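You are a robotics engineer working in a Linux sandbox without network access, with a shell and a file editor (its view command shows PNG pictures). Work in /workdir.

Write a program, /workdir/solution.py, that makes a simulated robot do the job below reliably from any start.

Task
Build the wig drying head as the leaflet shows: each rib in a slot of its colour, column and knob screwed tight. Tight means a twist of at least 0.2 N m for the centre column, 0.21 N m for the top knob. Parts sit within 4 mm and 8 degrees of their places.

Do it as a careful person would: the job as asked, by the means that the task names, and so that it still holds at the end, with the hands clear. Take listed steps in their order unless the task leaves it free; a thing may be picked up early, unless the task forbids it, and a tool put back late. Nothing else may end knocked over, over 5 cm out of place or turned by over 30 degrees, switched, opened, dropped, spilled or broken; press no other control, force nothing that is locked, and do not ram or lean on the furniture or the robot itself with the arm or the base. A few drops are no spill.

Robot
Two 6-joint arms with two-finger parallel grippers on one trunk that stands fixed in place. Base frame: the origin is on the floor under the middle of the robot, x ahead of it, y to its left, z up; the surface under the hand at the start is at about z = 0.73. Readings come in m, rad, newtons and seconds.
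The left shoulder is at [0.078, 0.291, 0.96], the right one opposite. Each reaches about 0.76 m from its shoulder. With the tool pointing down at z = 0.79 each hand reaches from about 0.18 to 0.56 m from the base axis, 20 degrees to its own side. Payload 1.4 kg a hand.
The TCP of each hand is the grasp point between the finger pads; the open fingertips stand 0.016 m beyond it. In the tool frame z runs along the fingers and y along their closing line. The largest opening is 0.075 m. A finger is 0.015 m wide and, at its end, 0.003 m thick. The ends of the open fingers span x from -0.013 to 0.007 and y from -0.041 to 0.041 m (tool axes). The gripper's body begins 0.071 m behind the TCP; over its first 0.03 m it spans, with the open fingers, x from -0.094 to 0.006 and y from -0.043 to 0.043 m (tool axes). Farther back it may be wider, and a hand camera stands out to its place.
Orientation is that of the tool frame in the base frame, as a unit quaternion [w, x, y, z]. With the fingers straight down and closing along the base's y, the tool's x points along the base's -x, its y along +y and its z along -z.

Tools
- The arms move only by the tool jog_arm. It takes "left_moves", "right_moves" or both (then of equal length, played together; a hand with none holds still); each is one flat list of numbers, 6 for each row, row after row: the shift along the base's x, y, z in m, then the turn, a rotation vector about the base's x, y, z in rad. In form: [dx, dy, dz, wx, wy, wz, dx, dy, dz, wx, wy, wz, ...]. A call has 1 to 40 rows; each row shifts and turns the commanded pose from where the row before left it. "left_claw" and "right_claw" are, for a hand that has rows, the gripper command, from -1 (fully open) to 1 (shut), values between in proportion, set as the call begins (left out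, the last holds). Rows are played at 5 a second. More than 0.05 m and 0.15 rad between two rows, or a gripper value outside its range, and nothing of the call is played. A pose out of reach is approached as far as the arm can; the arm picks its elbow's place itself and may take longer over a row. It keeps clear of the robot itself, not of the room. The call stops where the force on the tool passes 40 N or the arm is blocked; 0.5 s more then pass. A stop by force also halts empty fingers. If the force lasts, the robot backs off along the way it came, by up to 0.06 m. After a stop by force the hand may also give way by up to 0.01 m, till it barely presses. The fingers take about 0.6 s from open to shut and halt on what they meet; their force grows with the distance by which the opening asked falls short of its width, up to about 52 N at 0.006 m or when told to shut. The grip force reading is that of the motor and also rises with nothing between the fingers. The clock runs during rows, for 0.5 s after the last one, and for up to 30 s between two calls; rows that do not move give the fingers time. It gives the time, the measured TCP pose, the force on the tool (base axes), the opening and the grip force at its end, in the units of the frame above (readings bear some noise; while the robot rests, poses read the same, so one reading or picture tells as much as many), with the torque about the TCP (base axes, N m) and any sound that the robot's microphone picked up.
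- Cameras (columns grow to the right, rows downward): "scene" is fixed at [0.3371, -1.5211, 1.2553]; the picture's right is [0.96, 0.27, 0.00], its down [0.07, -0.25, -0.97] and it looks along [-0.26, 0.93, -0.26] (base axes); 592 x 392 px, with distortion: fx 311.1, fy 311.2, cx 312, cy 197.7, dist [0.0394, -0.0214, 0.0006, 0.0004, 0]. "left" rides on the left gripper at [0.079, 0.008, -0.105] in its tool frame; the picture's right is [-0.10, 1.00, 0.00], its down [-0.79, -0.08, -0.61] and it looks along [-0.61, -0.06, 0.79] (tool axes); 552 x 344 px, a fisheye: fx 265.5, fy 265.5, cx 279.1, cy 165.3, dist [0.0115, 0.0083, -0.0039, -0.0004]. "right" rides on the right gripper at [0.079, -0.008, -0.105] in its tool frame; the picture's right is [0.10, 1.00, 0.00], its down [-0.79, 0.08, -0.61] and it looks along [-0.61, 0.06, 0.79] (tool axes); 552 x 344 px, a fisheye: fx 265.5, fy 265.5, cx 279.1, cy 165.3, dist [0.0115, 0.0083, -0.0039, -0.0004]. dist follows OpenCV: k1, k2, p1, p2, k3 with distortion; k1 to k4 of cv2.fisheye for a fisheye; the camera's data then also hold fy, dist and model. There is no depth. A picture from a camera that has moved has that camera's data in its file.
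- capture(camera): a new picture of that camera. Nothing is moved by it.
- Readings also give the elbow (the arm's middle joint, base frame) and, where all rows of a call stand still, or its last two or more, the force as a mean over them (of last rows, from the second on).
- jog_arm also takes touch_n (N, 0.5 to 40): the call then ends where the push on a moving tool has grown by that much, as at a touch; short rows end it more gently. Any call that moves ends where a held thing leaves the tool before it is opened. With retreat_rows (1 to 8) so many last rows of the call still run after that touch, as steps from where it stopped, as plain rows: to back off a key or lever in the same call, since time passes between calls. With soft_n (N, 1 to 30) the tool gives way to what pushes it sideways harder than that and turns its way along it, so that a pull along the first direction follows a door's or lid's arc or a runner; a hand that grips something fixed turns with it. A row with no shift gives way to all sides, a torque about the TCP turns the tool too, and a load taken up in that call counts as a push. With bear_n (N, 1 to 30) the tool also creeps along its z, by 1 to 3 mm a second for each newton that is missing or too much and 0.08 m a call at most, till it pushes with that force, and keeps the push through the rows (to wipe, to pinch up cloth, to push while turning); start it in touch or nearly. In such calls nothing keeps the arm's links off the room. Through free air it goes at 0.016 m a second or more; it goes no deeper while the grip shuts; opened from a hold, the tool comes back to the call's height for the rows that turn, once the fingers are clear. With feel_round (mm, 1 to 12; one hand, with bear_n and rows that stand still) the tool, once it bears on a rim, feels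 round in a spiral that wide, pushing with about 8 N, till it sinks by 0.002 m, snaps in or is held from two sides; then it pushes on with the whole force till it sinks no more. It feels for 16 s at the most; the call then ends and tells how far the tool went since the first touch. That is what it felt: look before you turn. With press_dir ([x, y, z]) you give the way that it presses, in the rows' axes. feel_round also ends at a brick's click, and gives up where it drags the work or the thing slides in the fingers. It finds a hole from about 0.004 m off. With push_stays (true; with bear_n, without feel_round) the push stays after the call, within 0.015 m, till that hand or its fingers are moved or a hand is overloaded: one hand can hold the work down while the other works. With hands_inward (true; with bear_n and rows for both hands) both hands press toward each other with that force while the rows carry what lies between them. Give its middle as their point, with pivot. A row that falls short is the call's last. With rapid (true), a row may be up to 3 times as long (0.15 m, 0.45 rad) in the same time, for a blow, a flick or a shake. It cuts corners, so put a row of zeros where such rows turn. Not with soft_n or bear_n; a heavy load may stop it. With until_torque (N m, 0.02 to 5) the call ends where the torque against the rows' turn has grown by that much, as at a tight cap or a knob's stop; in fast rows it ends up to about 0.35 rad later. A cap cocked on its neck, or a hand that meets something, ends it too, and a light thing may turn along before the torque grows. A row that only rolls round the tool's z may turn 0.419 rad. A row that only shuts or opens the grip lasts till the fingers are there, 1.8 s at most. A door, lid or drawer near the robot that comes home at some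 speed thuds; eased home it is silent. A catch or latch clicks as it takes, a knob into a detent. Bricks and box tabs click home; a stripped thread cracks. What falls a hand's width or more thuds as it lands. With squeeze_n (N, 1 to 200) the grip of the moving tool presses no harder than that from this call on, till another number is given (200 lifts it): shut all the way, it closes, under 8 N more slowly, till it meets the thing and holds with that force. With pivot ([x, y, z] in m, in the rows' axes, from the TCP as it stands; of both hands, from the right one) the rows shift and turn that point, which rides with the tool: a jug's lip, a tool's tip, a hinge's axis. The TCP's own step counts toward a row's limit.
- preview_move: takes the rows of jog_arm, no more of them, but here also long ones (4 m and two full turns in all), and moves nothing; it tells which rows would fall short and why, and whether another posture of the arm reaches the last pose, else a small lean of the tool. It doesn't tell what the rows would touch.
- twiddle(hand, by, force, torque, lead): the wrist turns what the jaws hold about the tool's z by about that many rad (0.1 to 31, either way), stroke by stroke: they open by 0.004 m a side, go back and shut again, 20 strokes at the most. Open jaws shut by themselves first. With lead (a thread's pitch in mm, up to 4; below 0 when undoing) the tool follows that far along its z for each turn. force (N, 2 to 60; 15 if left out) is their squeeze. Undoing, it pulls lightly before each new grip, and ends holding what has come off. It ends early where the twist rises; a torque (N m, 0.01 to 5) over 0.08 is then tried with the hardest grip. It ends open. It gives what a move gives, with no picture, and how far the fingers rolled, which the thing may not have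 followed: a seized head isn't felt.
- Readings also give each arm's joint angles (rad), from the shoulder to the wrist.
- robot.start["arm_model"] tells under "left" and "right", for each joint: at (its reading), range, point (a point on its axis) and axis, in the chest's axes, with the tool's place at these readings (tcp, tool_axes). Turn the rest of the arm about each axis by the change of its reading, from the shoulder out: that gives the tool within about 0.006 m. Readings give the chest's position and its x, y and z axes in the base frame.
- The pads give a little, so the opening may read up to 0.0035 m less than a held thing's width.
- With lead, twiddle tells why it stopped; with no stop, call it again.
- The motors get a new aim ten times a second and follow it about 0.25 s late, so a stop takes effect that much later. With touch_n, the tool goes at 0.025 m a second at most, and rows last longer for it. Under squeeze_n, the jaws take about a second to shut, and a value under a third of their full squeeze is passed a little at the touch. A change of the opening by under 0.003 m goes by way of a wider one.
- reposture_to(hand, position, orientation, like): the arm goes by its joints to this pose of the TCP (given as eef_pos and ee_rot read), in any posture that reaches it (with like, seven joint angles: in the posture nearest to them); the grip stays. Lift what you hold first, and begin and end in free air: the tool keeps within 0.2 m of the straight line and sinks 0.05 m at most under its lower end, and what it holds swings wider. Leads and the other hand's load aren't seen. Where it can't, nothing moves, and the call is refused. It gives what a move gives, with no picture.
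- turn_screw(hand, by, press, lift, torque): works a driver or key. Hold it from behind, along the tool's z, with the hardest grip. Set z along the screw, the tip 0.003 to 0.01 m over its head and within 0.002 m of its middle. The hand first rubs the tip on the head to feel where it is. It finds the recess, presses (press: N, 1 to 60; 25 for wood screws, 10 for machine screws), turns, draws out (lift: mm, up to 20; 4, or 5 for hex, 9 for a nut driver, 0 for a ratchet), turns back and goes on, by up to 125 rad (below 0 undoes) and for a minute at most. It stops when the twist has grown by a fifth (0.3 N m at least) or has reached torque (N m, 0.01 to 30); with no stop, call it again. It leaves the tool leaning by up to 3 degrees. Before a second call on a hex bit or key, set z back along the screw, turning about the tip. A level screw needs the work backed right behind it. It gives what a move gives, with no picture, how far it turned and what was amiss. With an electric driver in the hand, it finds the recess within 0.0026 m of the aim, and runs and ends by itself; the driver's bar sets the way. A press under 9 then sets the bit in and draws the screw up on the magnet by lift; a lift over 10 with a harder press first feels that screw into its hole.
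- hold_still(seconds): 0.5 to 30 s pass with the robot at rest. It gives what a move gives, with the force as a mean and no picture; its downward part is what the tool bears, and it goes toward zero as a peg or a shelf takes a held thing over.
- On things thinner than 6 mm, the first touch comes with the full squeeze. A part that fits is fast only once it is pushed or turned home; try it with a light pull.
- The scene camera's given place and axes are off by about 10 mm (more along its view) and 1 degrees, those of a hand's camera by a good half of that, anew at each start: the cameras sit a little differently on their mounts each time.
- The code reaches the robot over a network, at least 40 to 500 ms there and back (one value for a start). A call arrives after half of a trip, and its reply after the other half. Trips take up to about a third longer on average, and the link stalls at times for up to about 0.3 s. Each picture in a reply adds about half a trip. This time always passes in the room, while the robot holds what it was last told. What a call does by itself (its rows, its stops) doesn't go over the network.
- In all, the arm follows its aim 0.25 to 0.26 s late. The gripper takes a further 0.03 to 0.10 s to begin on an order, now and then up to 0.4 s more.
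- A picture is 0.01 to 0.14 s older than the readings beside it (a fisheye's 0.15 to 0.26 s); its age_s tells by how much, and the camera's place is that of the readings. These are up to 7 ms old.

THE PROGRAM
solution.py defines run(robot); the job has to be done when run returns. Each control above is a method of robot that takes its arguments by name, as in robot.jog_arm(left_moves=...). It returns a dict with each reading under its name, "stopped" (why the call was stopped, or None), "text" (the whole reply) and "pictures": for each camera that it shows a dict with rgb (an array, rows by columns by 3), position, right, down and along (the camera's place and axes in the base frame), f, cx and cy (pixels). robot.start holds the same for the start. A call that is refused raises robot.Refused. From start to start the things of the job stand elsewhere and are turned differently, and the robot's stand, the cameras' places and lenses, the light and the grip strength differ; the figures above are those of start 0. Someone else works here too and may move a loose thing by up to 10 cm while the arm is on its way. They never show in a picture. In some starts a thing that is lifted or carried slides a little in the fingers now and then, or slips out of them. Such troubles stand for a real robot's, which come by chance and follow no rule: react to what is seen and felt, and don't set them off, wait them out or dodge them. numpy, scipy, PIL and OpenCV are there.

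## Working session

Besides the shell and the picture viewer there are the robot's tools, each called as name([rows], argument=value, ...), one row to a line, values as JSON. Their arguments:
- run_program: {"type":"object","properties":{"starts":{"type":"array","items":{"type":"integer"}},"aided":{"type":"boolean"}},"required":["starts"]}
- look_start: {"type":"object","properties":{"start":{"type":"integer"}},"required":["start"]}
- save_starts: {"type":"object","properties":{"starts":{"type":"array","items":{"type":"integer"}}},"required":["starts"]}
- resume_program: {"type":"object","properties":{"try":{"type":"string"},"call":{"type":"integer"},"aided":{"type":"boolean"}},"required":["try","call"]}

Start 0 reads:
clock: 0.0
left_eef_pos: [0.299, 0.1493, 0.9976]
left_ee_rot: [0.003, 0.002, 1.0, 0.001]
left_ft_force: [-0.2, 0.3, 0.6]
left_torque: [-0.04, 0.01, -0.03]
left_opening: 0.0752
left_finger_force: 0.1
left_joint angles: [0.492, 0.183, 0.0, 1.555, 1.4, 1.574, 0.489]
left_elbow: [0.1217, 0.2663, 1.2178]
right_eef_pos: [0.3054, -0.1417, 0.9995]
right_ee_rot: [0.008, 0.0, 1.0, 0.002]
right_ft_force: [-0.3, 0.4, -0.3]
right_torque: [0.0, 0.02, 0.03]
right_opening: 0.075
right_finger_force: 0.0
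right_joint angles: [0.503, 0.209, 0.0, 1.513, 1.403, 1.576, 0.503]
right_elbow: [0.1274, -0.2655, 1.2171]
chest position: [0.0, 0.0001, 0.9599]
chest axes: [[1.0, -0.0004, 0.0], [0.0004, 1.0, 0.0], [0.0, 0.0, 1.0]]
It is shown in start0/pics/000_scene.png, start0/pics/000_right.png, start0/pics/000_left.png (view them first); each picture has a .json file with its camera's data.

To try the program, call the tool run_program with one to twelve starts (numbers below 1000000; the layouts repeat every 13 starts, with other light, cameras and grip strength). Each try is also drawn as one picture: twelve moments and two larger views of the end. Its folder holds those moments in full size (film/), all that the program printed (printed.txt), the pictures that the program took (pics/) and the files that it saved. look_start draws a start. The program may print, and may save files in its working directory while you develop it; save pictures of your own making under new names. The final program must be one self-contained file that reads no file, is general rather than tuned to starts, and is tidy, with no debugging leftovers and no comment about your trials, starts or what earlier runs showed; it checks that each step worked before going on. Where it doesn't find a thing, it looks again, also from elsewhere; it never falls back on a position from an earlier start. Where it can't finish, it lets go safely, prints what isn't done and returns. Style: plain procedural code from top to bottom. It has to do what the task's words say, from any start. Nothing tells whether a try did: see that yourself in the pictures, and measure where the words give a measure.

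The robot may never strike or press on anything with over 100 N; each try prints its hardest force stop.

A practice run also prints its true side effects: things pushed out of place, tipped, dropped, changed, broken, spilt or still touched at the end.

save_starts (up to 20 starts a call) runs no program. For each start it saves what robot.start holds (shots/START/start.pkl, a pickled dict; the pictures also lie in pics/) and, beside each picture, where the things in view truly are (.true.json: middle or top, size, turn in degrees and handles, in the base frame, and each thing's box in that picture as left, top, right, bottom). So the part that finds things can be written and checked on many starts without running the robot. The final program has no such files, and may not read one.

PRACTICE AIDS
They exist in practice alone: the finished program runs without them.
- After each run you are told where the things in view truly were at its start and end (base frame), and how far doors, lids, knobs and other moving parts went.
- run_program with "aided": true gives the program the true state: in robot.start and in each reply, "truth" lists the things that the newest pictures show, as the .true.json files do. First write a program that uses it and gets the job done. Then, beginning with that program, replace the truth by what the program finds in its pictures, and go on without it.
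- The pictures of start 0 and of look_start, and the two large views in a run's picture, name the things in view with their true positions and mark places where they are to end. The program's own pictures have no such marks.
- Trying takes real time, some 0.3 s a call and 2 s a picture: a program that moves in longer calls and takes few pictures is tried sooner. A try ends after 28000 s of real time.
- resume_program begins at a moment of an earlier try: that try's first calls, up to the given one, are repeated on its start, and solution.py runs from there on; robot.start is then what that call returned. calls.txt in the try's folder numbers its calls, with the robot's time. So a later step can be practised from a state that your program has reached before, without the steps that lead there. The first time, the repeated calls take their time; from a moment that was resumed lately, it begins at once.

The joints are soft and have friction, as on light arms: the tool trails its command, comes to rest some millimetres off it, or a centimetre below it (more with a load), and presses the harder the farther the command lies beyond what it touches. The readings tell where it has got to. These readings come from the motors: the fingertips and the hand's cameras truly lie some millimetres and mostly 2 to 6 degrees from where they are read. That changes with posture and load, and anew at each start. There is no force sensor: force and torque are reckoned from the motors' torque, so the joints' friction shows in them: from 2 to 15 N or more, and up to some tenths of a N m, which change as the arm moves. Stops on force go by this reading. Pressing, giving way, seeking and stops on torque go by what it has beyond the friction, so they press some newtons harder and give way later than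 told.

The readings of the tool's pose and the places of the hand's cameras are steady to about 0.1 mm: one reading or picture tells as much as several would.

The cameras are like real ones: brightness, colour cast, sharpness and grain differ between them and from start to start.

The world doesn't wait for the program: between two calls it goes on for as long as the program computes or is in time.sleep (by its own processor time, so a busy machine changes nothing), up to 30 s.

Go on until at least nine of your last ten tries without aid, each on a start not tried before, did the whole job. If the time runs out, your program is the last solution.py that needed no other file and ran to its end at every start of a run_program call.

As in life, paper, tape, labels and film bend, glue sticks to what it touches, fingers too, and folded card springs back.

```bash
cd /workdir; ls -laR . | head -50; cat start0/pics/*.json; nproc; free -g; python3 -c "import cv2, scipy, numpy; print(cv2.__version__, scipy.__version__, numpy.__version__)"; pip list 2>/dev/null
```

```text
.:
total 16
drwxr-xr-x  4 agent agent 4096 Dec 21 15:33 .
drwxr-xr-x 22 root  root  4096 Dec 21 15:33 ..
drwxr-xr-x  2 agent agent 4096 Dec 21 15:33 pics
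drwxr-xr-x  3 agent agent 4096 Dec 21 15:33 start0

./pics:
total 8
drwxr-xr-x 2 agent agent 4096 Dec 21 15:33 .
drwxr-xr-x 4 agent agent 4096 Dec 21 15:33 ..

./start0:
total 12
drwxr-xr-x 3 agent agent 4096 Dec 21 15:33 .
drwxr-xr-x 4 agent agent 4096 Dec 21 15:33 ..
drwxr-xr-x 2 agent agent 4096 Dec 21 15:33 pics

./start0/pics:
total 848
drwxr-xr-x 2 agent agent   4096 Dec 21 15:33 .
drwxr-xr-x 3 agent agent   4096 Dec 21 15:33 ..
-rw-r--r-- 1 agent agent    276 Jan  1  1970 000_left.json
-rw-r--r-- 1 agent agent 254383 Jan  1  1970 000_left.png
-rw-r--r-- 1 agent agent    274 Jan  1  1970 000_right.json
-rw-r--r-- 1 agent agent 270224 Jan  1  1970 000_right.png
-rw-r--r-- 1 agent agent    276 Jan  1  1970 000_scene.json
-rw-r--r-- 1 agent agent 316078 Jan  1  1970 000_scene.png
{"position": [0.2191, 0.1574, 1.1028], "right": [0.1022, 0.9947, 0.0028], "down": [0.7829, -0.0822, 0.6167], "along": [0.6138, -0.0608, -0.7872], "f": 265.5, "cx": 279.1, "cy": 165.3, "fy": 265.5, "dist": [0.0115, 0.0083, -0.0039, -0.0004], "model": "fisheye", "age_s": 0.187}{"position": [0.225, -0.1501, 1.1036], "right": [-0.0967, 0.9953, 0.0021], "down": [0.7773, 0.0742, 0.6249], "along": [0.6218, 0.062, -0.7808], "f": 265.5, "cx": 279.1, "cy": 165.3, "fy": 265.5, "dist": [0.0115, 0.0083, -0.0039, -0.0004], "model": "fisheye", "age_s": 0.187}{"position": [0.3371, -1.5211, 1.2553], "right": [0.9624, 0.2716, 0.0], "down": [0.0707, -0.2504, -0.9656], "along": [-0.2622, 0.9293, -0.2602], "f": 311.1, "cx": 312.0, "cy": 197.7, "fy": 311.2, "dist": [0.0394, -0.0214, 0.0006, 0.0004, 0], "model": "radial", "age_s": 0.101}2
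               total        used        free      shared  buff/cache   available
Mem:               3           0           3           0           0           3
Swap:              0           0           0
4.12.0 1.16.1 2.3.5
```

View /workdir/start0/pics/000_scene.png

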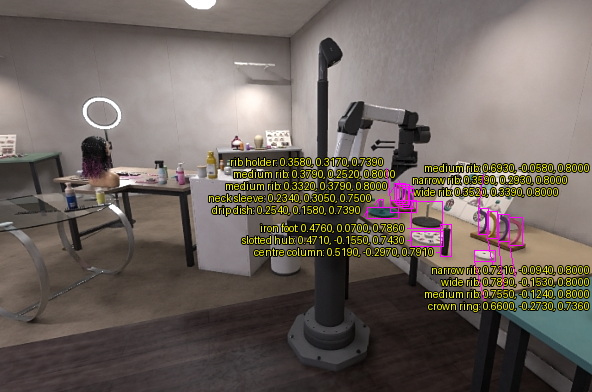

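View /workdir/start0/pics/000_left.png

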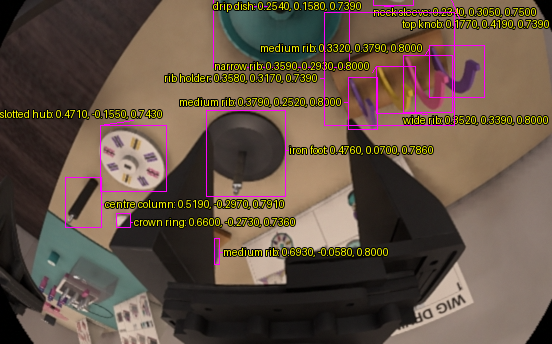

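View /workdir/start0/pics/000_right.png

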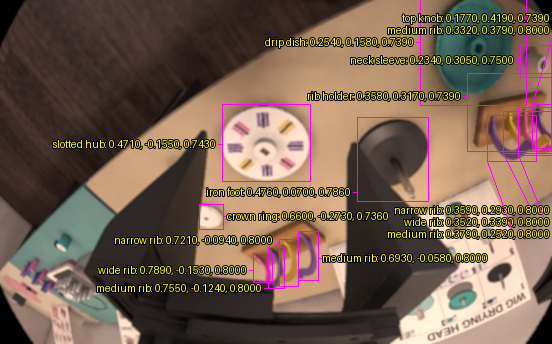

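save_starts(starts=[0,1,2,3,4,5,6,7,8,9,10,11,12])

```text
shots/0: start.pkl, pics/000_scene.true.json, pics/000_right.true.json, pics/000_left.true.json
shots/1: start.pkl, pics/000_scene.true.json, pics/000_right.true.json, pics/000_left.true.json
shots/2: start.pkl, pics/000_scene.true.json, pics/000_right.true.json, pics/000_left.true.json
shots/3: start.pkl, pics/000_scene.true.json, pics/000_right.true.json, pics/000_left.true.json
shots/4: start.pkl, pics/000_scene.true.json, pics/000_right.true.json, pics/000_left.true.json
shots/5: start.pkl, pics/000_scene.true.json, pics/000_right.true.json, pics/000_left.true.json
shots/6: start.pkl, pics/000_scene.true.json, pics/000_right.true.json, pics/000_left.true.json
shots/7: start.pkl, pics/000_scene.true.json, pics/000_right.true.json, pics/000_left.true.json
shots/8: start.pkl, pics/000_scene.true.json, pics/000_right.true.json, pics/000_left.true.json
shots/9: start.pkl, pics/000_scene.true.json, pics/000_right.true.json, pics/000_left.true.json
shots/10: start.pkl, pics/000_scene.true.json, pics/000_right.true.json, pics/000_left.true.json
shots/11: start.pkl, pics/000_scene.true.json, pics/000_right.true.json, pics/000_left.true.json
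shots/12: start.pkl, pics/000_scene.true.json, pics/000_right.true.json, pics/000_left.true.json
```

```bash
cd /workdir; ls -R shots/0; cat shots/0/pics/000_scene.true.json; echo; python3 -c "
import pickle
s=pickle.load(open('shots/0/start.pkl','rb'))
for k,v in s.items():
    if k=='pictures':
        for c,p in v.items(): print(c,{a:(b if a!='rgb' else b.shape) for a,b in p.items()})
    else: print(k,v)
"
```

```text
shots/0:
pics
start.pkl

shots/0/pics:
000_left.json
000_left.png
000_left.true.json
000_right.json
000_right.png
000_right.true.json
000_scene.json
000_scene.png
000_scene.true.json
{"time_s": 0.0, "things": [{"name": "iron foot", "centre": [0.476, 0.07, 0.786], "size": [0.144, 0.144, 0.112], "yaw": -19.0, "tilt": 0, "foot_top_z": [0.73, 0.842], "box": [411, 201, 442, 228]}, {"name": "drip dish", "centre": [0.254, 0.158, 0.739], "size": [0.16, 0.156, 0.018], "yaw": -55.0, "tilt": 0, "foot_top_z": [0.73, 0.748], "box": [367, 207, 398, 218]}, {"name": "neck sleeve", "centre": [0.234, 0.305, 0.75], "size": [0.032, 0.032, 0.04], "yaw": -81.0, "tilt": 0, "foot_top_z": [0.73, 0.77], "box": [378, 199, 383, 207]}, {"name": "slotted hub", "centre": [0.471, -0.155, 0.743], "size": [0.139, 0.139, 0.026], "yaw": -39.0, "tilt": 0, "foot_top_z": [0.73, 0.756], "box": [411, 231, 443, 246]}, {"name": "narrow rib", "centre": [0.359, 0.293, 0.8], "size": [0.056, 0.005, 0.129], "yaw": 20.0, "tilt": 0, "foot_top_z": [0.736, 0.865], "box": [399, 186, 408, 206]}, {"name": "medium rib", "centre": [0.332, 0.379, 0.8], "size": [0.066, 0.005, 0.129], "yaw": 20.0, "tilt": 0, "foot_top_z": [0.736, 0.865], "box": [394, 183, 405, 202]}, {"name": "wide rib", "centre": [0.352, 0.339, 0.8], "size": [0.076, 0.005, 0.129], "yaw": 20.0, "tilt": 0, "foot_top_z": [0.736, 0.865], "box": [396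, 184, 409, 204]}, {"name": "medium rib", "centre": [0.379, 0.252, 0.8], "size": [0.066, 0.005, 0.129], "yaw": 20.0, "tilt": 0, "foot_top_z": [0.736, 0.865], "box": [402, 188, 413, 208]}, {"name": "narrow rib", "centre": [0.721, -0.094, 0.8], "size": [0.056, 0.005, 0.129], "yaw": 43.0, "tilt": 0, "foot_top_z": [0.736, 0.865], "box": [487, 211, 497, 238]}, {"name": "medium rib", "centre": [0.693, -0.058, 0.8], "size": [0.066, 0.005, 0.129], "yaw": 43.0, "tilt": 0, "foot_top_z": [0.736, 0.865], "box": [478, 208, 488, 234]}, {"name": "wide rib", "centre": [0.789, -0.153, 0.8], "size": [0.076, 0.005, 0.129], "yaw": 43.0, "tilt": 0, "foot_top_z": [0.736, 0.865], "box": [509, 217, 522, 245]}, {"name": "medium rib", "centre": [0.755, -0.124, 0.8], "size": [0.066, 0.005, 0.129], "yaw": 43.0, "tilt": 0, "foot_top_z": [0.736, 0.865], "box": [498, 214, 509, 241]}, {"name": "crown ring", "centre": [0.66, -0.273, 0.736], "size": [0.068, 0.068, 0.013], "yaw": -22.0, "tilt": 0, "foot_top_z": [0.73, 0.743], "box": [474, 250, 495, 261]}, {"name": "centre column", "centre": [0.519, -0.297, 0.791], "size": [0.025, 0.025, 0.122], "yaw": -68.0, "tilt": 0, "foot_top_z": [0.73, 0.852], "box": [440, 224, 451, 256]}, {"name": "top knob", "centre": [0.177, 0.419, 0.739], "size": [0.03, 0.03, 0.018], "yaw": -21.0, "tilt": 0, "foot_top_z": [0.73, 0.748]}, {"name": "rib holder", "centre": [0.358, 0.317, 0.739], "size": [0.18, 0.09, 0.018], "yaw": -70.0, "tilt": 0, "foot_top_z": [0.73, 0.748], "box": [390, 200, 416, 212]}]}
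stopped None
text clock: 0.0
left_eef_pos: [0.299, 0.1493, 0.9976]
left_ee_rot: [0.003, 0.002, 1.0, 0.001]
left_ft_force: [-0.2, 0.3, 0.6]
left_torque: [-0.04, 0.01, -0.03]
left_opening: 0.0752
left_finger_force: 0.1
left_joint angles: [0.492, 0.183, 0.0, 1.555, 1.4, 1.574, 0.489]
left_elbow: [0.1217, 0.2663, 1.2178]
right_eef_pos: [0.3054, -0.1417, 0.9995]
right_ee_rot: [0.008, 0.0, 1.0, 0.002]
right_ft_force: [-0.3, 0.4, -0.3]
right_torque: [0.0, 0.02, 0.03]
right_opening: 0.075
right_finger_force: 0.0
right_joint angles: [0.503, 0.209, 0.0, 1.513, 1.403, 1.576, 0.503]
right_elbow: [0.1274, -0.2655, 1.2171]
chest position: [0.0, 0.0001, 0.9599]
chest axes: [[1.0, -0.0004, 0.0], [0.0004, 1.0, 0.0], [0.0, 0.0, 1.0]]
clock 0.0
left_eef_pos [0.299, 0.1493, 0.9976]
left_ee_rot [0.003, 0.002, 1.0, 0.001]
left_ft_force [-0.2, 0.3, 0.6]
left_torque [-0.04, 0.01, -0.03]
left_opening 0.0752
left_finger_force 0.1
left_joint angles [0.492, 0.183, 0.0, 1.555, 1.4, 1.574, 0.489]
left_elbow [0.1217, 0.2663, 1.2178]
right_eef_pos [0.3054, -0.1417, 0.9995]
right_ee_rot [0.008, 0.0, 1.0, 0.002]
right_ft_force [-0.3, 0.4, -0.3]
right_torque [0.0, 0.02, 0.03]
right_opening 0.075
right_finger_force 0.0
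right_joint angles [0.503, 0.209, 0.0, 1.513, 1.403, 1.576, 0.503]
right_elbow [0.1274, -0.2655, 1.2171]
chest position [0.0, 0.0001, 0.9599]
chest axes [[1.0, -0.0004, 0.0], [0.0004, 1.0, 0.0], [0.0, 0.0, 1.0]]
scene {'position': array([ 0.3371, -1.5211,  1.2553]), 'right': array([0.9624, 0.2716, 0.    ]), 'down': array([ 0.0707, -0.2504, -0.9656]), 'along': array([-0.2622,  0.9293, -0.2602]), 'f': 311.1, 'cx': 312.0, 'cy': 197.7, 'fy': 311.2, 'dist': array([ 0.0394, -0.0214,  0.0006,  0.0004,  0.    ]), 'model': 'radial', 'age_s': 0.101, 'rgb': (392, 592, 3)}
right {'position': array([ 0.225 , -0.1501,  1.1036]), 'right': array([-0.0967,  0.9953,  0.0021]), 'down': array([0.7773, 0.0742, 0.6249]), 'along': array([ 0.6218,  0.062 , -0.7808]), 'f': 265.5, 'cx': 279.1, 'cy': 165.3, 'fy': 265.5, 'dist': array([ 0.0115,  0.0083, -0.0039, -0.0004]), 'model': 'fisheye', 'age_s': 0.187, 'rgb': (344, 552, 3)}
left {'position': array([0.2191, 0.1574, 1.1028]), 'right': array([0.1022, 0.9947, 0.0028]), 'down': array([ 0.7829, -0.0822,  0.6167]), 'along': array([ 0.6138, -0.0608, -0.7872]), 'f': 265.5, 'cx': 279.1, 'cy': 165.3, 'fy': 265.5, 'dist': array([ 0.0115,  0.0083, -0.0039, -0.0004]), 'model': 'fisheye', 'age_s': 0.187, 'rgb': (344, 552, 3)}
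arm_model {'left': {'at': [0.49166, 0.18309, 0.0, 1.55491, 1.39906, 1.57481, 0.48782], 'range': [[-2.58309, 3.01942], [-1.53589, 2.05949], [0.0, 0.0], [0.03491, 3.05433], [-1.53589, 1.53589], [0.03491, 3.10669], [-2.05949, 2.05949]], 'point': [[0.06, 0.3, -0.0409], [0.0776, 0.2905, 0.0], [0.0776, 0.2905, 0.0], [0.12, 0.2679, 0.2596], [0.3417, 0.1491, 0.278], [0.3769, 0.1303, 0.2042], [0.3423, 0.149, 0.1687]], 'axis': [[0.0, 0.0, -1.0], [0.4722, 0.8815, 0.0], [0.0, 0.0, 0.0], [0.4722, 0.8815, 0.0], [0.4722, 0.8815, 0.0], [0.8815, -0.4722, 0.0047], [-0.006, -0.0013, 1.0]], 'slides': [False, False, False, False, False, False, False], 'tcp': [0.299, 0.1493, 0.0374], 'tool_axes': [[-1.0, 0.0038, -0.006], [0.0038, 1.0, 0.0013], [0.006, 0.0013, -1.0]]}, 'right': {'at': [0.50283, 0.20961, 0.0, 1.51268, 1.40377, 1.57586, 0.50231], 'range': [[-2.58309, 3.01942], [-1.53589, 2.05949], [0.0, 0.0], [0.03491, 3.05433], [-1.53589, 1.53589], [0.03491, 3.10669], [-2.05949, 2.05949]], 'point': [[0.06, -0.3, -0.0409], [0.0775, -0.2903, 0.0], [0.0775, -0.2903, 0.0], [0.1257, -0.2639, 0.2582], [0.3458, -0.1428, 0.2805], [0.3814, -0.1232, 0.2072], [0.3474, -0.1422, 0.1713]], 'axis': [[0.0, 0.0, 1.0], [-0.4818, 0.8763, 0.0], [0.0, 0.0, 0.0], [-0.4818, 0.8763, 0.0], [-0.4818, 0.8763, 0.0], [-0.8762, -0.4818, -0.0154], [0.0159, 0.003, -0.9999]], 'slides': [False, False, False, False, False, False, False], 'tcp': [0.3055, -0.1418, 0.0396], 'tool_axes': [[-0.9999, -0.0004, -0.0159], [-0.0005, 1.0, 0.003], [0.0159, 0.003, -0.9999]]}}
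```

```bash
cd /workdir; cat > show.py <<'E'
import sys,cv2,numpy as np
# show.py out scale files...
out=sys.argv[1]; sc=float(sys.argv[2]); cols=int(sys.argv[3])
ims=[cv2.resize(cv2.imread(f),None,fx=sc,fy=sc,interpolation=cv2.INTER_CUBIC) for f in sys.argv[4:]]
h=max(i.shape[0] for i in ims); w=max(i.shape[1] for i in ims)
rows=(len(ims)+cols-1)//cols
c=np.zeros((rows*h,cols*w,3),np.uint8)
for k,i in enumerate(ims):
    c[(k//cols)*h:(k//cols)*h+i.shape[0],(k%cols)*w:(k%cols)*w+i.shape[1]]=i
cv2.imwrite(out,c)
E
mkdir -p v; python3 show.py v/a.png 2.2 1 shots/0/pics/000_left.png shots/0/pics/000_right.png
python3 - <<'E'
import json
for s in range(13):
    th={}
    T=json.load(open(f'shots/{s}/pics/000_scene.true.json'))['things']
    print('start',s, len(T))
    for t in T: print('   ',t['name'],t['centre'],t['size'],t['yaw'],t['tilt'], [k for k in t if k not in('name','centre','size','yaw','tilt','foot_top_z','box')])
E
```

```text
start 0 16
    iron foot [0.476, 0.07, 0.786] [0.144, 0.144, 0.112] -19.0 0 []
    drip dish [0.254, 0.158, 0.739] [0.16, 0.156, 0.018] -55.0 0 []
    neck sleeve [0.234, 0.305, 0.75] [0.032, 0.032, 0.04] -81.0 0 []
    slotted hub [0.471, -0.155, 0.743] [0.139, 0.139, 0.026] -39.0 0 []
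    narrow rib [0.359, 0.293, 0.8] [0.056, 0.005, 0.129] 20.0 0 []
    medium rib [0.332, 0.379, 0.8] [0.066, 0.005, 0.129] 20.0 0 []
    wide rib [0.352, 0.339, 0.8] [0.076, 0.005, 0.129] 20.0 0 []
    medium rib [0.379, 0.252, 0.8] [0.066, 0.005, 0.129] 20.0 0 []
    narrow rib [0.721, -0.094, 0.8] [0.056, 0.005, 0.129] 43.0 0 []
    medium rib [0.693, -0.058, 0.8] [0.066, 0.005, 0.129] 43.0 0 []
    wide rib [0.789, -0.153, 0.8] [0.076, 0.005, 0.129] 43.0 0 []
    medium rib [0.755, -0.124, 0.8] [0.066, 0.005, 0.129] 43.0 0 []
    crown ring [0.66, -0.273, 0.736] [0.068, 0.068, 0.013] -22.0 0 []
    centre column [0.519, -0.297, 0.791] [0.025, 0.025, 0.122] -68.0 0 []
    top knob [0.177, 0.419, 0.739] [0.03, 0.03, 0.018] -21.0 0 []
    rib holder [0.358, 0.317, 0.739] [0.18, 0.09, 0.018] -70.0 0 []
start 1 16
    iron foot [0.47, 0.065, 0.786] [0.144, 0.144, 0.112] -55.0 0 []
    drip dish [0.254, 0.158, 0.739] [0.16, 0.156, 0.018] -55.0 0 []
    neck sleeve [0.222, 0.279, 0.75] [0.032, 0.032, 0.04] -91.0 0 []
    slotted hub [0.474, -0.155, 0.743] [0.139, 0.139, 0.026] -52.0 0 []
    narrow rib [0.405, 0.355, 0.8] [0.056, 0.005, 0.129] 15.0 0 []
    medium rib [0.387, 0.443, 0.8] [0.066, 0.005, 0.129] 15.0 0 []
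    wide rib [0.404, 0.401, 0.8] [0.076, 0.005, 0.129] 15.0 0 []
    medium rib [0.422, 0.313, 0.8] [0.066, 0.005, 0.129] 15.0 0 []
    narrow rib [0.674, -0.104, 0.8] [0.056, 0.005, 0.129] 36.0 0 []
    medium rib [0.651, -0.064, 0.8] [0.066, 0.005, 0.129] 36.0 0 []
    wide rib [0.735, -0.17, 0.8] [0.076, 0.005, 0.129] 36.0 0 []
    medium rib [0.705, -0.137, 0.8] [0.066, 0.005, 0.129] 36.0 0 []
    crown ring [0.675, -0.329, 0.736] [0.068, 0.068, 0.013] -25.0 0 []
    centre column [0.533, -0.342, 0.791] [0.025, 0.025, 0.122] -38.0 0 []
    top knob [0.219, 0.353, 0.739] [0.03, 0.03, 0.018] -38.0 0 []
    rib holder [0.407, 0.379, 0.739] [0.18, 0.09, 0.018] -75.0 0 []
start 2 16
    iron foot [0.483, 0.034, 0.786] [0.144, 0.144, 0.112] -93.0 0 []
    drip dish [0.254, 0.158, 0.739] [0.16, 0.156, 0.018] -55.0 0 []
    neck sleeve [0.2, 0.288, 0.75] [0.032, 0.032, 0.04] -57.0 0 []
    slotted hub [0.473, -0.158, 0.743] [0.139, 0.139, 0.026] -56.0 0 []
    narrow rib [0.365, 0.289, 0.8] [0.056, 0.005, 0.129] 27.0 0 []
    medium rib [0.329, 0.372, 0.8] [0.066, 0.005, 0.129] 27.0 0 []
    wide rib [0.353, 0.334, 0.8] [0.076, 0.005, 0.129] 27.0 0 []
    medium rib [0.389, 0.251, 0.8] [0.066, 0.005, 0.129] 27.0 0 []
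    narrow rib [0.653, -0.11, 0.8] [0.056, 0.005, 0.129] 42.0 0 []
    medium rib [0.626, -0.073, 0.8] [0.066, 0.005, 0.129] 42.0 0 []
    wide rib [0.721, -0.17, 0.8] [0.076, 0.005, 0.129] 42.0 0 []
    medium rib [0.687, -0.14, 0.8] [0.066, 0.005, 0.129] 42.0 0 []
    crown ring [0.714, -0.309, 0.736] [0.068, 0.068, 0.013] -24.0 0 []
    centre column [0.542, -0.311, 0.791] [0.025, 0.025, 0.122] -22.0 0 []
    top knob [0.273, 0.465, 0.739] [0.03, 0.03, 0.018] -85.0 0 []
    rib holder [0.362, 0.313, 0.739] [0.18, 0.09, 0.018] -63.0 0 []
start 3 16
    iron foot [0.47, 0.065, 0.786] [0.144, 0.144, 0.112] -55.0 0 []
    drip dish [0.254, 0.158, 0.739] [0.16, 0.156, 0.018] -55.0 0 []
    neck sleeve [0.279, 0.298, 0.75] [0.032, 0.032, 0.04] -91.0 0 []
    slotted hub [0.497, -0.158, 0.743] [0.139, 0.139, 0.026] -67.0 0 []
    narrow rib [0.395, 0.331, 0.8] [0.056, 0.005, 0.129] 5.0 0 []
    medium rib [0.391, 0.421, 0.8] [0.066, 0.005, 0.129] 5.0 0 []
    wide rib [0.4, 0.376, 0.8] [0.076, 0.005, 0.129] 5.0 0 []
    medium rib [0.404, 0.286, 0.8] [0.066, 0.005, 0.129] 5.0 0 []
    narrow rib [0.693, -0.122, 0.8] [0.056, 0.005, 0.129] 47.0 0 []
    medium rib [0.664, -0.088, 0.8] [0.066, 0.005, 0.129] 47.0 0 []
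    wide rib [0.766, -0.175, 0.8] [0.076, 0.005, 0.129] 47.0 0 []
    medium rib [0.73, -0.149, 0.8] [0.066, 0.005, 0.129] 47.0 0 []
    crown ring [0.603, -0.322, 0.736] [0.068, 0.068, 0.013] -51.0 0 []
    centre column [0.507, -0.323, 0.791] [0.025, 0.025, 0.122] -79.0 0 []
    top knob [0.256, 0.357, 0.739] [0.03, 0.03, 0.018] -33.0 0 []
    rib holder [0.4, 0.354, 0.739] [0.18, 0.09, 0.018] -85.0 0 []
start 4 16
    iron foot [0.47, 0.065, 0.786] [0.144, 0.144, 0.112] -55.0 0 []
    drip dish [0.254, 0.158, 0.739] [0.16, 0.156, 0.018] -55.0 0 []
    neck sleeve [0.254, 0.333, 0.75] [0.032, 0.032, 0.04] -79.0 0 []
    slotted hub [0.494, -0.153, 0.743] [0.139, 0.139, 0.026] -80.0 0 []
    narrow rib [0.368, 0.333, 0.8] [0.056, 0.005, 0.129] 14.0 0 []
    medium rib [0.351, 0.422, 0.8] [0.066, 0.005, 0.129] 14.0 0 []
    wide rib [0.367, 0.379, 0.8] [0.076, 0.005, 0.129] 14.0 0 []
    medium rib [0.384, 0.291, 0.8] [0.066, 0.005, 0.129] 14.0 0 []
    narrow rib [0.701, -0.089, 0.8] [0.056, 0.005, 0.129] 17.0 0 []
    medium rib [0.692, -0.045, 0.8] [0.066, 0.005, 0.129] 17.0 0 []
    wide rib [0.737, -0.172, 0.8] [0.076, 0.005, 0.129] 17.0 0 []
    medium rib [0.719, -0.131, 0.8] [0.066, 0.005, 0.129] 17.0 0 []
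    crown ring [0.636, -0.301, 0.736] [0.068, 0.068, 0.013] -73.0 0 []
    centre column [0.506, -0.274, 0.791] [0.025, 0.025, 0.122] -20.0 0 []
    top knob [0.223, 0.397, 0.739] [0.03, 0.03, 0.018] -20.0 0 []
    rib holder [0.37, 0.357, 0.739] [0.18, 0.09, 0.018] -76.0 0 []
start 5 16
    iron foot [0.474, 0.033, 0.786] [0.144, 0.144, 0.112] -73.0 0 []
    drip dish [0.254, 0.158, 0.739] [0.16, 0.156, 0.018] -55.0 0 []
    neck sleeve [0.247, 0.286, 0.75] [0.032, 0.032, 0.04] -45.0 0 []
    slotted hub [0.481, -0.171, 0.743] [0.139, 0.139, 0.026] -55.0 0 []
    narrow rib [0.373, 0.326, 0.8] [0.056, 0.005, 0.129] 9.0 0 []
    medium rib [0.364, 0.416, 0.8] [0.066, 0.005, 0.129] 9.0 0 []
    wide rib [0.376, 0.372, 0.8] [0.076, 0.005, 0.129] 9.0 0 []
    medium rib [0.385, 0.282, 0.8] [0.066, 0.005, 0.129] 9.0 0 []
    narrow rib [0.687, -0.088, 0.8] [0.056, 0.005, 0.129] 16.0 0 []
    medium rib [0.679, -0.044, 0.8] [0.066, 0.005, 0.129] 16.0 0 []
    wide rib [0.721, -0.172, 0.8] [0.076, 0.005, 0.129] 16.0 0 []
    medium rib [0.704, -0.13, 0.8] [0.066, 0.005, 0.129] 16.0 0 []
    crown ring [0.648, -0.334, 0.736] [0.068, 0.068, 0.013] -70.0 0 []
    centre column [0.506, -0.3, 0.791] [0.025, 0.025, 0.122] -46.0 0 []
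    top knob [0.223, 0.408, 0.739] [0.03, 0.03, 0.018] -30.0 0 []
    rib holder [0.377, 0.349, 0.739] [0.18, 0.09, 0.018] -81.0 0 []
start 6 16
    iron foot [0.457, 0.05, 0.786] [0.144, 0.144, 0.112] -90.0 0 []
    drip dish [0.254, 0.158, 0.739] [0.16, 0.156, 0.018] -55.0 0 []
    neck sleeve [0.232, 0.325, 0.75] [0.032, 0.032, 0.04] -22.0 0 []
    slotted hub [0.474, -0.139, 0.743] [0.139, 0.139, 0.026] -91.0 0 []
    narrow rib [0.418, 0.256, 0.8] [0.056, 0.005, 0.129] 68.0 0 []
    medium rib [0.337, 0.294, 0.8] [0.066, 0.005, 0.129] 68.0 0 []
    wide rib [0.38, 0.282, 0.8] [0.076, 0.005, 0.129] 68.0 0 []
    medium rib [0.462, 0.244, 0.8] [0.066, 0.005, 0.129] 68.0 0 []
    narrow rib [0.702, -0.096, 0.8] [0.056, 0.005, 0.129] 14.0 0 []
    medium rib [0.696, -0.051, 0.8] [0.066, 0.005, 0.129] 14.0 0 []
    wide rib [0.734, -0.181, 0.8] [0.076, 0.005, 0.129] 14.0 0 []
    medium rib [0.718, -0.138, 0.8] [0.066, 0.005, 0.129] 14.0 0 []
    crown ring [0.682, -0.328, 0.736] [0.068, 0.068, 0.013] -21.0 0 []
    centre column [0.544, -0.334, 0.791] [0.025, 0.025, 0.122] -69.0 0 []
    top knob [0.264, 0.423, 0.739] [0.03, 0.03, 0.018] -55.0 0 []
    rib holder [0.4, 0.272, 0.739] [0.18, 0.09, 0.018] -22.0 0 []
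start 7 16
    iron foot [0.47, 0.065, 0.786] [0.144, 0.144, 0.112] -55.0 0 []
    drip dish [0.254, 0.158, 0.739] [0.16, 0.156, 0.018] -55.0 0 []
    neck sleeve [0.235, 0.344, 0.75] [0.032, 0.032, 0.04] -20.0 0 []
    slotted hub [0.48, -0.16, 0.743] [0.139, 0.139, 0.026] -55.0 0 []
    narrow rib [0.412, 0.28, 0.8] [0.056, 0.005, 0.129] 64.0 0 []
    medium rib [0.333, 0.324, 0.8] [0.066, 0.005, 0.129] 64.0 0 []
    wide rib [0.376, 0.309, 0.8] [0.076, 0.005, 0.129] 64.0 0 []
    medium rib [0.454, 0.264, 0.8] [0.066, 0.005, 0.129] 64.0 0 []
    narrow rib [0.669, -0.119, 0.8] [0.056, 0.005, 0.129] 34.0 0 []
    medium rib [0.648, -0.079, 0.8] [0.066, 0.005, 0.129] 34.0 0 []
    wide rib [0.728, -0.188, 0.8] [0.076, 0.005, 0.129] 34.0 0 []
    medium rib [0.699, -0.153, 0.8] [0.066, 0.005, 0.129] 34.0 0 []
    crown ring [0.637, -0.344, 0.736] [0.068, 0.068, 0.013] -63.0 0 []
    centre column [0.549, -0.32, 0.791] [0.025, 0.025, 0.122] -67.0 0 []
    top knob [0.297, 0.431, 0.739] [0.03, 0.03, 0.018] -86.0 0 []
    rib holder [0.395, 0.297, 0.739] [0.18, 0.09, 0.018] -26.0 0 []
start 8 16
    iron foot [0.47, 0.065, 0.786] [0.144, 0.144, 0.112] -55.0 0 []
    drip dish [0.254, 0.158, 0.739] [0.16, 0.156, 0.018] -55.0 0 []
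    neck sleeve [0.18, 0.249, 0.75] [0.032, 0.032, 0.04] -37.0 0 []
    slotted hub [0.488, -0.155, 0.743] [0.139, 0.139, 0.026] -57.0 0 []
    narrow rib [0.336, 0.334, 0.8] [0.056, 0.005, 0.129] 7.0 0 []
    medium rib [0.33, 0.424, 0.8] [0.066, 0.005, 0.129] 7.0 0 []
    wide rib [0.341, 0.38, 0.8] [0.076, 0.005, 0.129] 7.0 0 []
    medium rib [0.346, 0.29, 0.8] [0.066, 0.005, 0.129] 7.0 0 []
    narrow rib [0.685, -0.113, 0.8] [0.056, 0.005, 0.129] 45.0 0 []
    medium rib [0.656, -0.078, 0.8] [0.066, 0.005, 0.129] 45.0 0 []
    wide rib [0.756, -0.17, 0.8] [0.076, 0.005, 0.129] 45.0 0 []
    medium rib [0.72, -0.142, 0.8] [0.066, 0.005, 0.129] 45.0 0 []
    crown ring [0.655, -0.298, 0.736] [0.068, 0.068, 0.013] -87.0 0 []
    centre column [0.523, -0.34, 0.791] [0.025, 0.025, 0.122] -51.0 0 []
    top knob [0.23, 0.466, 0.739] [0.03, 0.03, 0.018] -70.0 0 []
    rib holder [0.341, 0.358, 0.739] [0.18, 0.09, 0.018] -83.0 0 []
start 9 16
    iron foot [0.47, 0.065, 0.786] [0.144, 0.144, 0.112] -55.0 0 []
    drip dish [0.254, 0.158, 0.739] [0.16, 0.156, 0.018] -55.0 0 []
    neck sleeve [0.252, 0.342, 0.75] [0.032, 0.032, 0.04] -27.0 0 []
    slotted hub [0.481, -0.171, 0.743] [0.139, 0.139, 0.026] -55.0 0 []
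    narrow rib [0.35, 0.315, 0.8] [0.056, 0.005, 0.129] 3.0 0 []
    medium rib [0.351, 0.406, 0.8] [0.066, 0.005, 0.129] 3.0 0 []
    wide rib [0.358, 0.361, 0.8] [0.076, 0.005, 0.129] 3.0 0 []
    medium rib [0.357, 0.271, 0.8] [0.066, 0.005, 0.129] 3.0 0 []
    narrow rib [0.664, -0.11, 0.8] [0.056, 0.005, 0.129] 58.0 0 []
    medium rib [0.629, -0.082, 0.8] [0.066, 0.005, 0.129] 58.0 0 []
    wide rib [0.746, -0.149, 0.8] [0.076, 0.005, 0.129] 58.0 0 []
    medium rib [0.705, -0.129, 0.8] [0.066, 0.005, 0.129] 58.0 0 []
    crown ring [0.726, -0.301, 0.736] [0.068, 0.068, 0.013] -61.0 0 []
    centre column [0.523, -0.32, 0.791] [0.025, 0.025, 0.122] -47.0 0 []
    top knob [0.193, 0.327, 0.739] [0.03, 0.03, 0.018] -45.0 0 []
    rib holder [0.357, 0.338, 0.739] [0.18, 0.09, 0.018] -87.0 0 []
start 10 16
    iron foot [0.453, 0.036, 0.786] [0.144, 0.144, 0.112] -83.0 0 []
    drip dish [0.252, 0.173, 0.739] [0.16, 0.156, 0.018] -58.0 0 []
    neck sleeve [0.25, 0.314, 0.75] [0.032, 0.032, 0.04] -83.0 0 []
    slotted hub [0.481, -0.171, 0.743] [0.139, 0.139, 0.026] -55.0 0 []
    narrow rib [0.401, 0.302, 0.8] [0.056, 0.005, 0.129] 30.0 0 []
    medium rib [0.36, 0.383, 0.8] [0.066, 0.005, 0.129] 30.0 0 []
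    wide rib [0.387, 0.346, 0.8] [0.076, 0.005, 0.129] 30.0 0 []
    medium rib [0.428, 0.266, 0.8] [0.066, 0.005, 0.129] 30.0 0 []
    narrow rib [0.664, -0.126, 0.8] [0.056, 0.005, 0.129] 2.0 0 []
    medium rib [0.668, -0.081, 0.8] [0.066, 0.005, 0.129] 2.0 0 []
    wide rib [0.676, -0.216, 0.8] [0.076, 0.005, 0.129] 2.0 0 []
    medium rib [0.67, -0.171, 0.8] [0.066, 0.005, 0.129] 2.0 0 []
    crown ring [0.67, -0.338, 0.736] [0.068, 0.068, 0.013] -34.0 0 []
    centre column [0.511, -0.334, 0.791] [0.025, 0.025, 0.122] -36.0 0 []
    top knob [0.248, 0.416, 0.739] [0.03, 0.03, 0.018] -53.0 0 []
    rib holder [0.397, 0.326, 0.739] [0.18, 0.09, 0.018] -60.0 0 []
start 11 16
    iron foot [0.474, 0.071, 0.786] [0.144, 0.144, 0.112] -71.0 0 []
    drip dish [0.254, 0.158, 0.739] [0.16, 0.156, 0.018] -55.0 0 []
    neck sleeve [0.28, 0.295, 0.75] [0.032, 0.032, 0.04] -69.0 0 []
    slotted hub [0.477, -0.155, 0.743] [0.139, 0.139, 0.026] -66.0 0 []
    narrow rib [0.393, 0.334, 0.8] [0.056, 0.005, 0.129] 9.0 0 []
    medium rib [0.383, 0.424, 0.8] [0.066, 0.005, 0.129] 9.0 0 []
    wide rib [0.396, 0.38, 0.8] [0.076, 0.005, 0.129] 9.0 0 []
    medium rib [0.405, 0.29, 0.8] [0.066, 0.005, 0.129] 9.0 0 []
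    narrow rib [0.662, -0.151, 0.8] [0.056, 0.005, 0.129] 57.0 0 []
    medium rib [0.627, -0.122, 0.8] [0.066, 0.005, 0.129] 57.0 0 []
    wide rib [0.743, -0.191, 0.8] [0.076, 0.005, 0.129] 57.0 0 []
    medium rib [0.703, -0.171, 0.8] [0.066, 0.005, 0.129] 57.0 0 []
    crown ring [0.601, -0.309, 0.736] [0.068, 0.068, 0.013] -63.0 0 []
    centre column [0.52, -0.34, 0.791] [0.025, 0.025, 0.122] -22.0 0 []
    top knob [0.259, 0.396, 0.739] [0.03, 0.03, 0.018] -69.0 0 []
    rib holder [0.397, 0.358, 0.739] [0.18, 0.09, 0.018] -81.0 0 []
start 12 16
    iron foot [0.471, 0.046, 0.786] [0.144, 0.144, 0.112] -61.0 0 []
    drip dish [0.254, 0.166, 0.739] [0.16, 0.156, 0.018] -84.0 0 []
    neck sleeve [0.203, 0.28, 0.75] [0.032, 0.032, 0.04] -56.0 0 []
    slotted hub [0.481, -0.171, 0.743] [0.139, 0.139, 0.026] -55.0 0 []
    narrow rib [0.366, 0.315, 0.8] [0.056, 0.005, 0.129] 46.0 0 []
    medium rib [0.305, 0.381, 0.8] [0.066, 0.005, 0.129] 46.0 0 []
    wide rib [0.341, 0.354, 0.8] [0.076, 0.005, 0.129] 46.0 0 []
    medium rib [0.402, 0.287, 0.8] [0.066, 0.005, 0.129] 46.0 0 []
    narrow rib [0.641, -0.111, 0.8] [0.056, 0.005, 0.129] 19.0 0 []
    medium rib [0.631, -0.067, 0.8] [0.066, 0.005, 0.129] 19.0 0 []
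    wide rib [0.68, -0.193, 0.8] [0.076, 0.005, 0.129] 19.0 0 []
    medium rib [0.661, -0.152, 0.8] [0.066, 0.005, 0.129] 19.0 0 []
    crown ring [0.702, -0.321, 0.736] [0.068, 0.068, 0.013] -90.0 0 []
    centre column [0.514, -0.342, 0.791] [0.025, 0.025, 0.122] -39.0 0 []
    top knob [0.215, 0.45, 0.739] [0.03, 0.03, 0.018] -21.0 0 []
    rib holder [0.356, 0.336, 0.739] [0.18, 0.09, 0.018] -44.0 0 []
```

View /workdir/v/a.png

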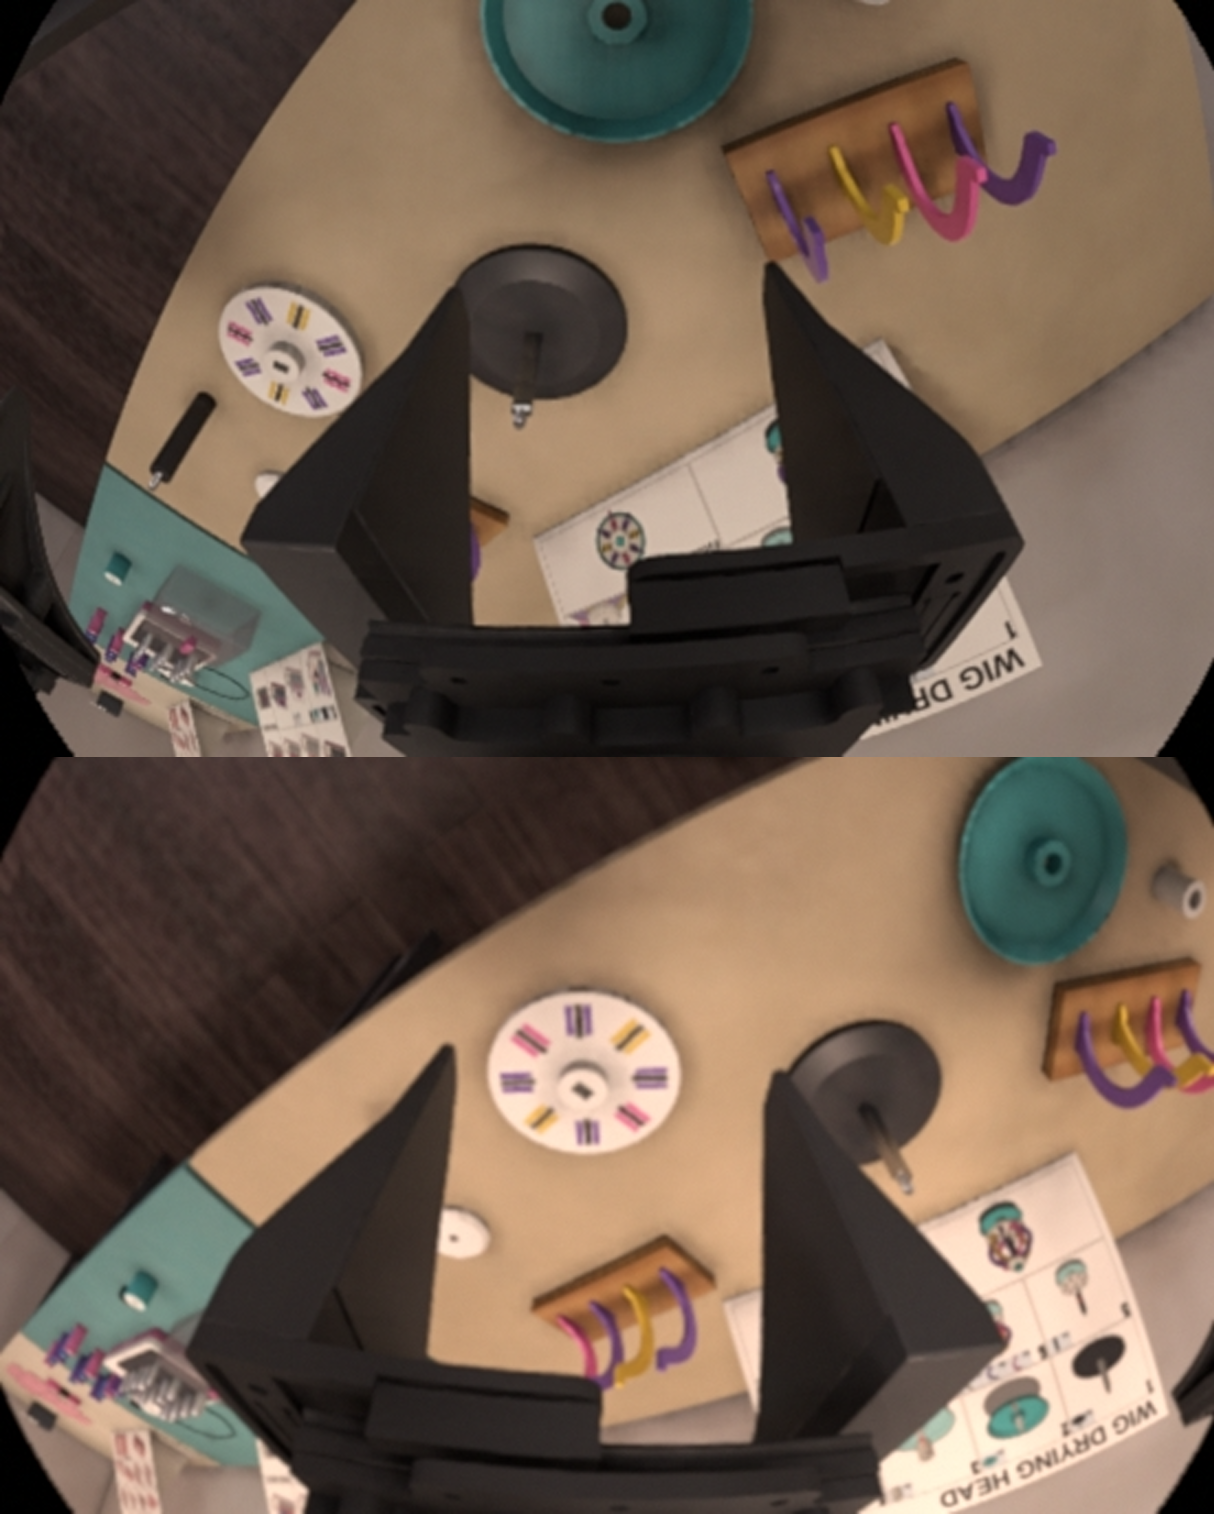

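```bash
cd /workdir; python3 - <<'E'
import cv2,numpy as np
ims=[]
for s in (0,6):
    im=cv2.imread(f'shots/{s}/pics/000_scene.png')
    ims.append(cv2.resize(im[90:290,320:592],None,fx=4,fy=4,interpolation=cv2.INTER_CUBIC))
cv2.imwrite('v/a.png',np.vstack(ims))
E
for s in 0 1 2 3 4 5 6 7 13; do cat shots/$s/pics/000_scene.json; echo;cat shots/$s/pics/000_left.json; echo; done
```

```text
{"position": [0.3371, -1.5211, 1.2553], "right": [0.9624, 0.2716, 0.0], "down": [0.0707, -0.2504, -0.9656], "along": [-0.2622, 0.9293, -0.2602], "f": 311.1, "cx": 312.0, "cy": 197.7, "fy": 311.2, "dist": [0.0394, -0.0214, 0.0006, 0.0004, 0], "model": "radial", "age_s": 0.101}
{"position": [0.2191, 0.1574, 1.1028], "right": [0.1022, 0.9947, 0.0028], "down": [0.7829, -0.0822, 0.6167], "along": [0.6138, -0.0608, -0.7872], "f": 265.5, "cx": 279.1, "cy": 165.3, "fy": 265.5, "dist": [0.0115, 0.0083, -0.0039, -0.0004], "model": "fisheye", "age_s": 0.187}
{"position": [0.4433, -1.0013, 2.1011], "right": [0.8748, 0.4845, 0.0], "down": [0.3598, -0.6496, -0.6697], "along": [-0.3245, 0.5859, -0.7426], "f": 330.8, "cx": 312.0, "cy": 197.7, "fy": 330.9, "dist": [0.0394, -0.0214, 0.0006, 0.0004, 0], "model": "radial", "age_s": 0.071}
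{"position": [0.1832, 0.4667, 1.1008], "right": [0.097, 0.9952, 0.0137], "down": [0.7877, -0.0852, 0.6102], "along": [0.6084, -0.0484, -0.7921], "f": 265.5, "cx": 279.1, "cy": 165.3, "fy": 265.5, "dist": [0.0115, 0.0083, -0.0039, -0.0004], "model": "fisheye", "age_s": 0.205}
{"position": [0.6658, -1.1883, 1.4759], "right": [0.867, 0.4983, 0.0], "down": [0.2297, -0.3997, -0.8874], "along": [-0.4422, 0.7694, -0.461], "f": 372.3, "cx": 312.0, "cy": 197.7, "fy": 372.4, "dist": [0.0394, -0.0214, 0.0006, 0.0004, 0], "model": "radial", "age_s": 0.097}
{"position": [0.173, 0.112, 1.131], "right": [0.101, 0.9949, 0.0017], "down": [0.7835, -0.0806, 0.6161], "along": [0.6131, -0.0608, -0.7876], "f": 265.5, "cx": 279.1, "cy": 165.3, "fy": 265.5, "dist": [0.0115, 0.0083, -0.0039, -0.0004], "model": "fisheye", "age_s": 0.185}
{"position": [0.6248, -1.0074, 1.9262], "right": [0.8278, 0.561, 0.0], "down": [0.3699, -0.5459, -0.7518], "along": [-0.4217, 0.6223, -0.6594], "f": 357.6, "cx": 312.0, "cy": 197.7, "fy": 357.8, "dist": [0.0394, -0.0214, 0.0006, 0.0004, 0], "model": "radial", "age_s": 0.095}
{"position": [0.2184, 0.1567, 1.1034], "right": [0.1008, 0.9949, -0.0071], "down": [0.7863, -0.0753, 0.6131], "along": [0.6095, -0.0674, -0.7899], "f": 265.5, "cx": 279.1, "cy": 165.3, "fy": 265.5, "dist": [0.0115, 0.0083, -0.0039, -0.0004], "model": "fisheye", "age_s": 0.166}
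{"position": [0.5747, -1.4819, 2.0687], "right": [0.8825, 0.4704, 0.0], "down": [0.2762, -0.5182, -0.8095], "along": [-0.3807, 0.7143, -0.5872], "f": 456.5, "cx": 312.0, "cy": 197.7, "fy": 456.7, "dist": [0.0394, -0.0214, 0.0006, 0.0004, 0], "model": "radial", "age_s": 0.078}
{"position": [0.2124, 0.1709, 1.1317], "right": [0.1017, 0.9948, -0.0082], "down": [0.7872, -0.0755, 0.612], "along": [0.6082, -0.0687, -0.7908], "f": 265.5, "cx": 279.1, "cy": 165.3, "fy": 265.5, "dist": [0.0115, 0.0083, -0.0039, -0.0004], "model": "fisheye", "age_s": 0.214}
{"position": [0.6055, -1.3677, 2.1605], "right": [0.862, 0.5069, 0.0], "down": [0.3248, -0.5523, -0.7678], "along": [-0.3892, 0.6618, -0.6407], "f": 446.6, "cx": 312.0, "cy": 197.7, "fy": 446.8, "dist": [0.0394, -0.0214, 0.0006, 0.0004, 0], "model": "radial", "age_s": 0.046}
{"position": [0.2177, 0.1601, 1.1292], "right": [0.1047, 0.9945, 0.0061], "down": [0.7828, -0.0863, 0.6164], "along": [0.6135, -0.0598, -0.7875], "f": 265.5, "cx": 279.1, "cy": 165.3, "fy": 265.5, "dist": [0.0115, 0.0083, -0.0039, -0.0004], "model": "fisheye", "age_s": 0.189}
{"position": [0.8078, -1.1117, 1.415], "right": [0.8219, 0.5697, 0.0], "down": [0.2442, -0.3523, -0.9035], "along": [-0.5147, 0.7425, -0.4286], "f": 409.8, "cx": 312.0, "cy": 197.7, "fy": 409.9, "dist": [0.0394, -0.0214, 0.0006, 0.0004, 0], "model": "radial", "age_s": 0.017}
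{"position": [0.1728, 0.1126, 1.1366], "right": [0.1013, 0.9948, -0.0085], "down": [0.7885, -0.075, 0.6104], "along": [0.6066, -0.0685, -0.7921], "f": 265.5, "cx": 279.1, "cy": 165.3, "fy": 265.5, "dist": [0.0115, 0.0083, -0.0039, -0.0004], "model": "fisheye", "age_s": 0.168}
{"position": [0.6351, -1.0303, 1.8412], "right": [0.839, 0.5441, 0.0], "down": [0.3496, -0.539, -0.7663], "along": [-0.417, 0.643, -0.6424], "f": 351.2, "cx": 312.0, "cy": 197.7, "fy": 351.3, "dist": [0.0394, -0.0214, 0.0006, 0.0004, 0], "model": "radial", "age_s": 0.092}
{"position": [0.2206, 0.1547, 1.1033], "right": [0.1018, 0.9948, -0.008], "down": [0.7868, -0.0756, 0.6126], "along": [0.6088, -0.0688, -0.7903], "f": 265.5, "cx": 279.1, "cy": 165.3, "fy": 265.5, "dist": [0.0115, 0.0083, -0.0039, -0.0004], "model": "fisheye", "age_s": 0.176}

cat: shots/13/pics/000_scene.json: No such file or directory
cat: shots/13/pics/000_left.json: No such file or directory
```

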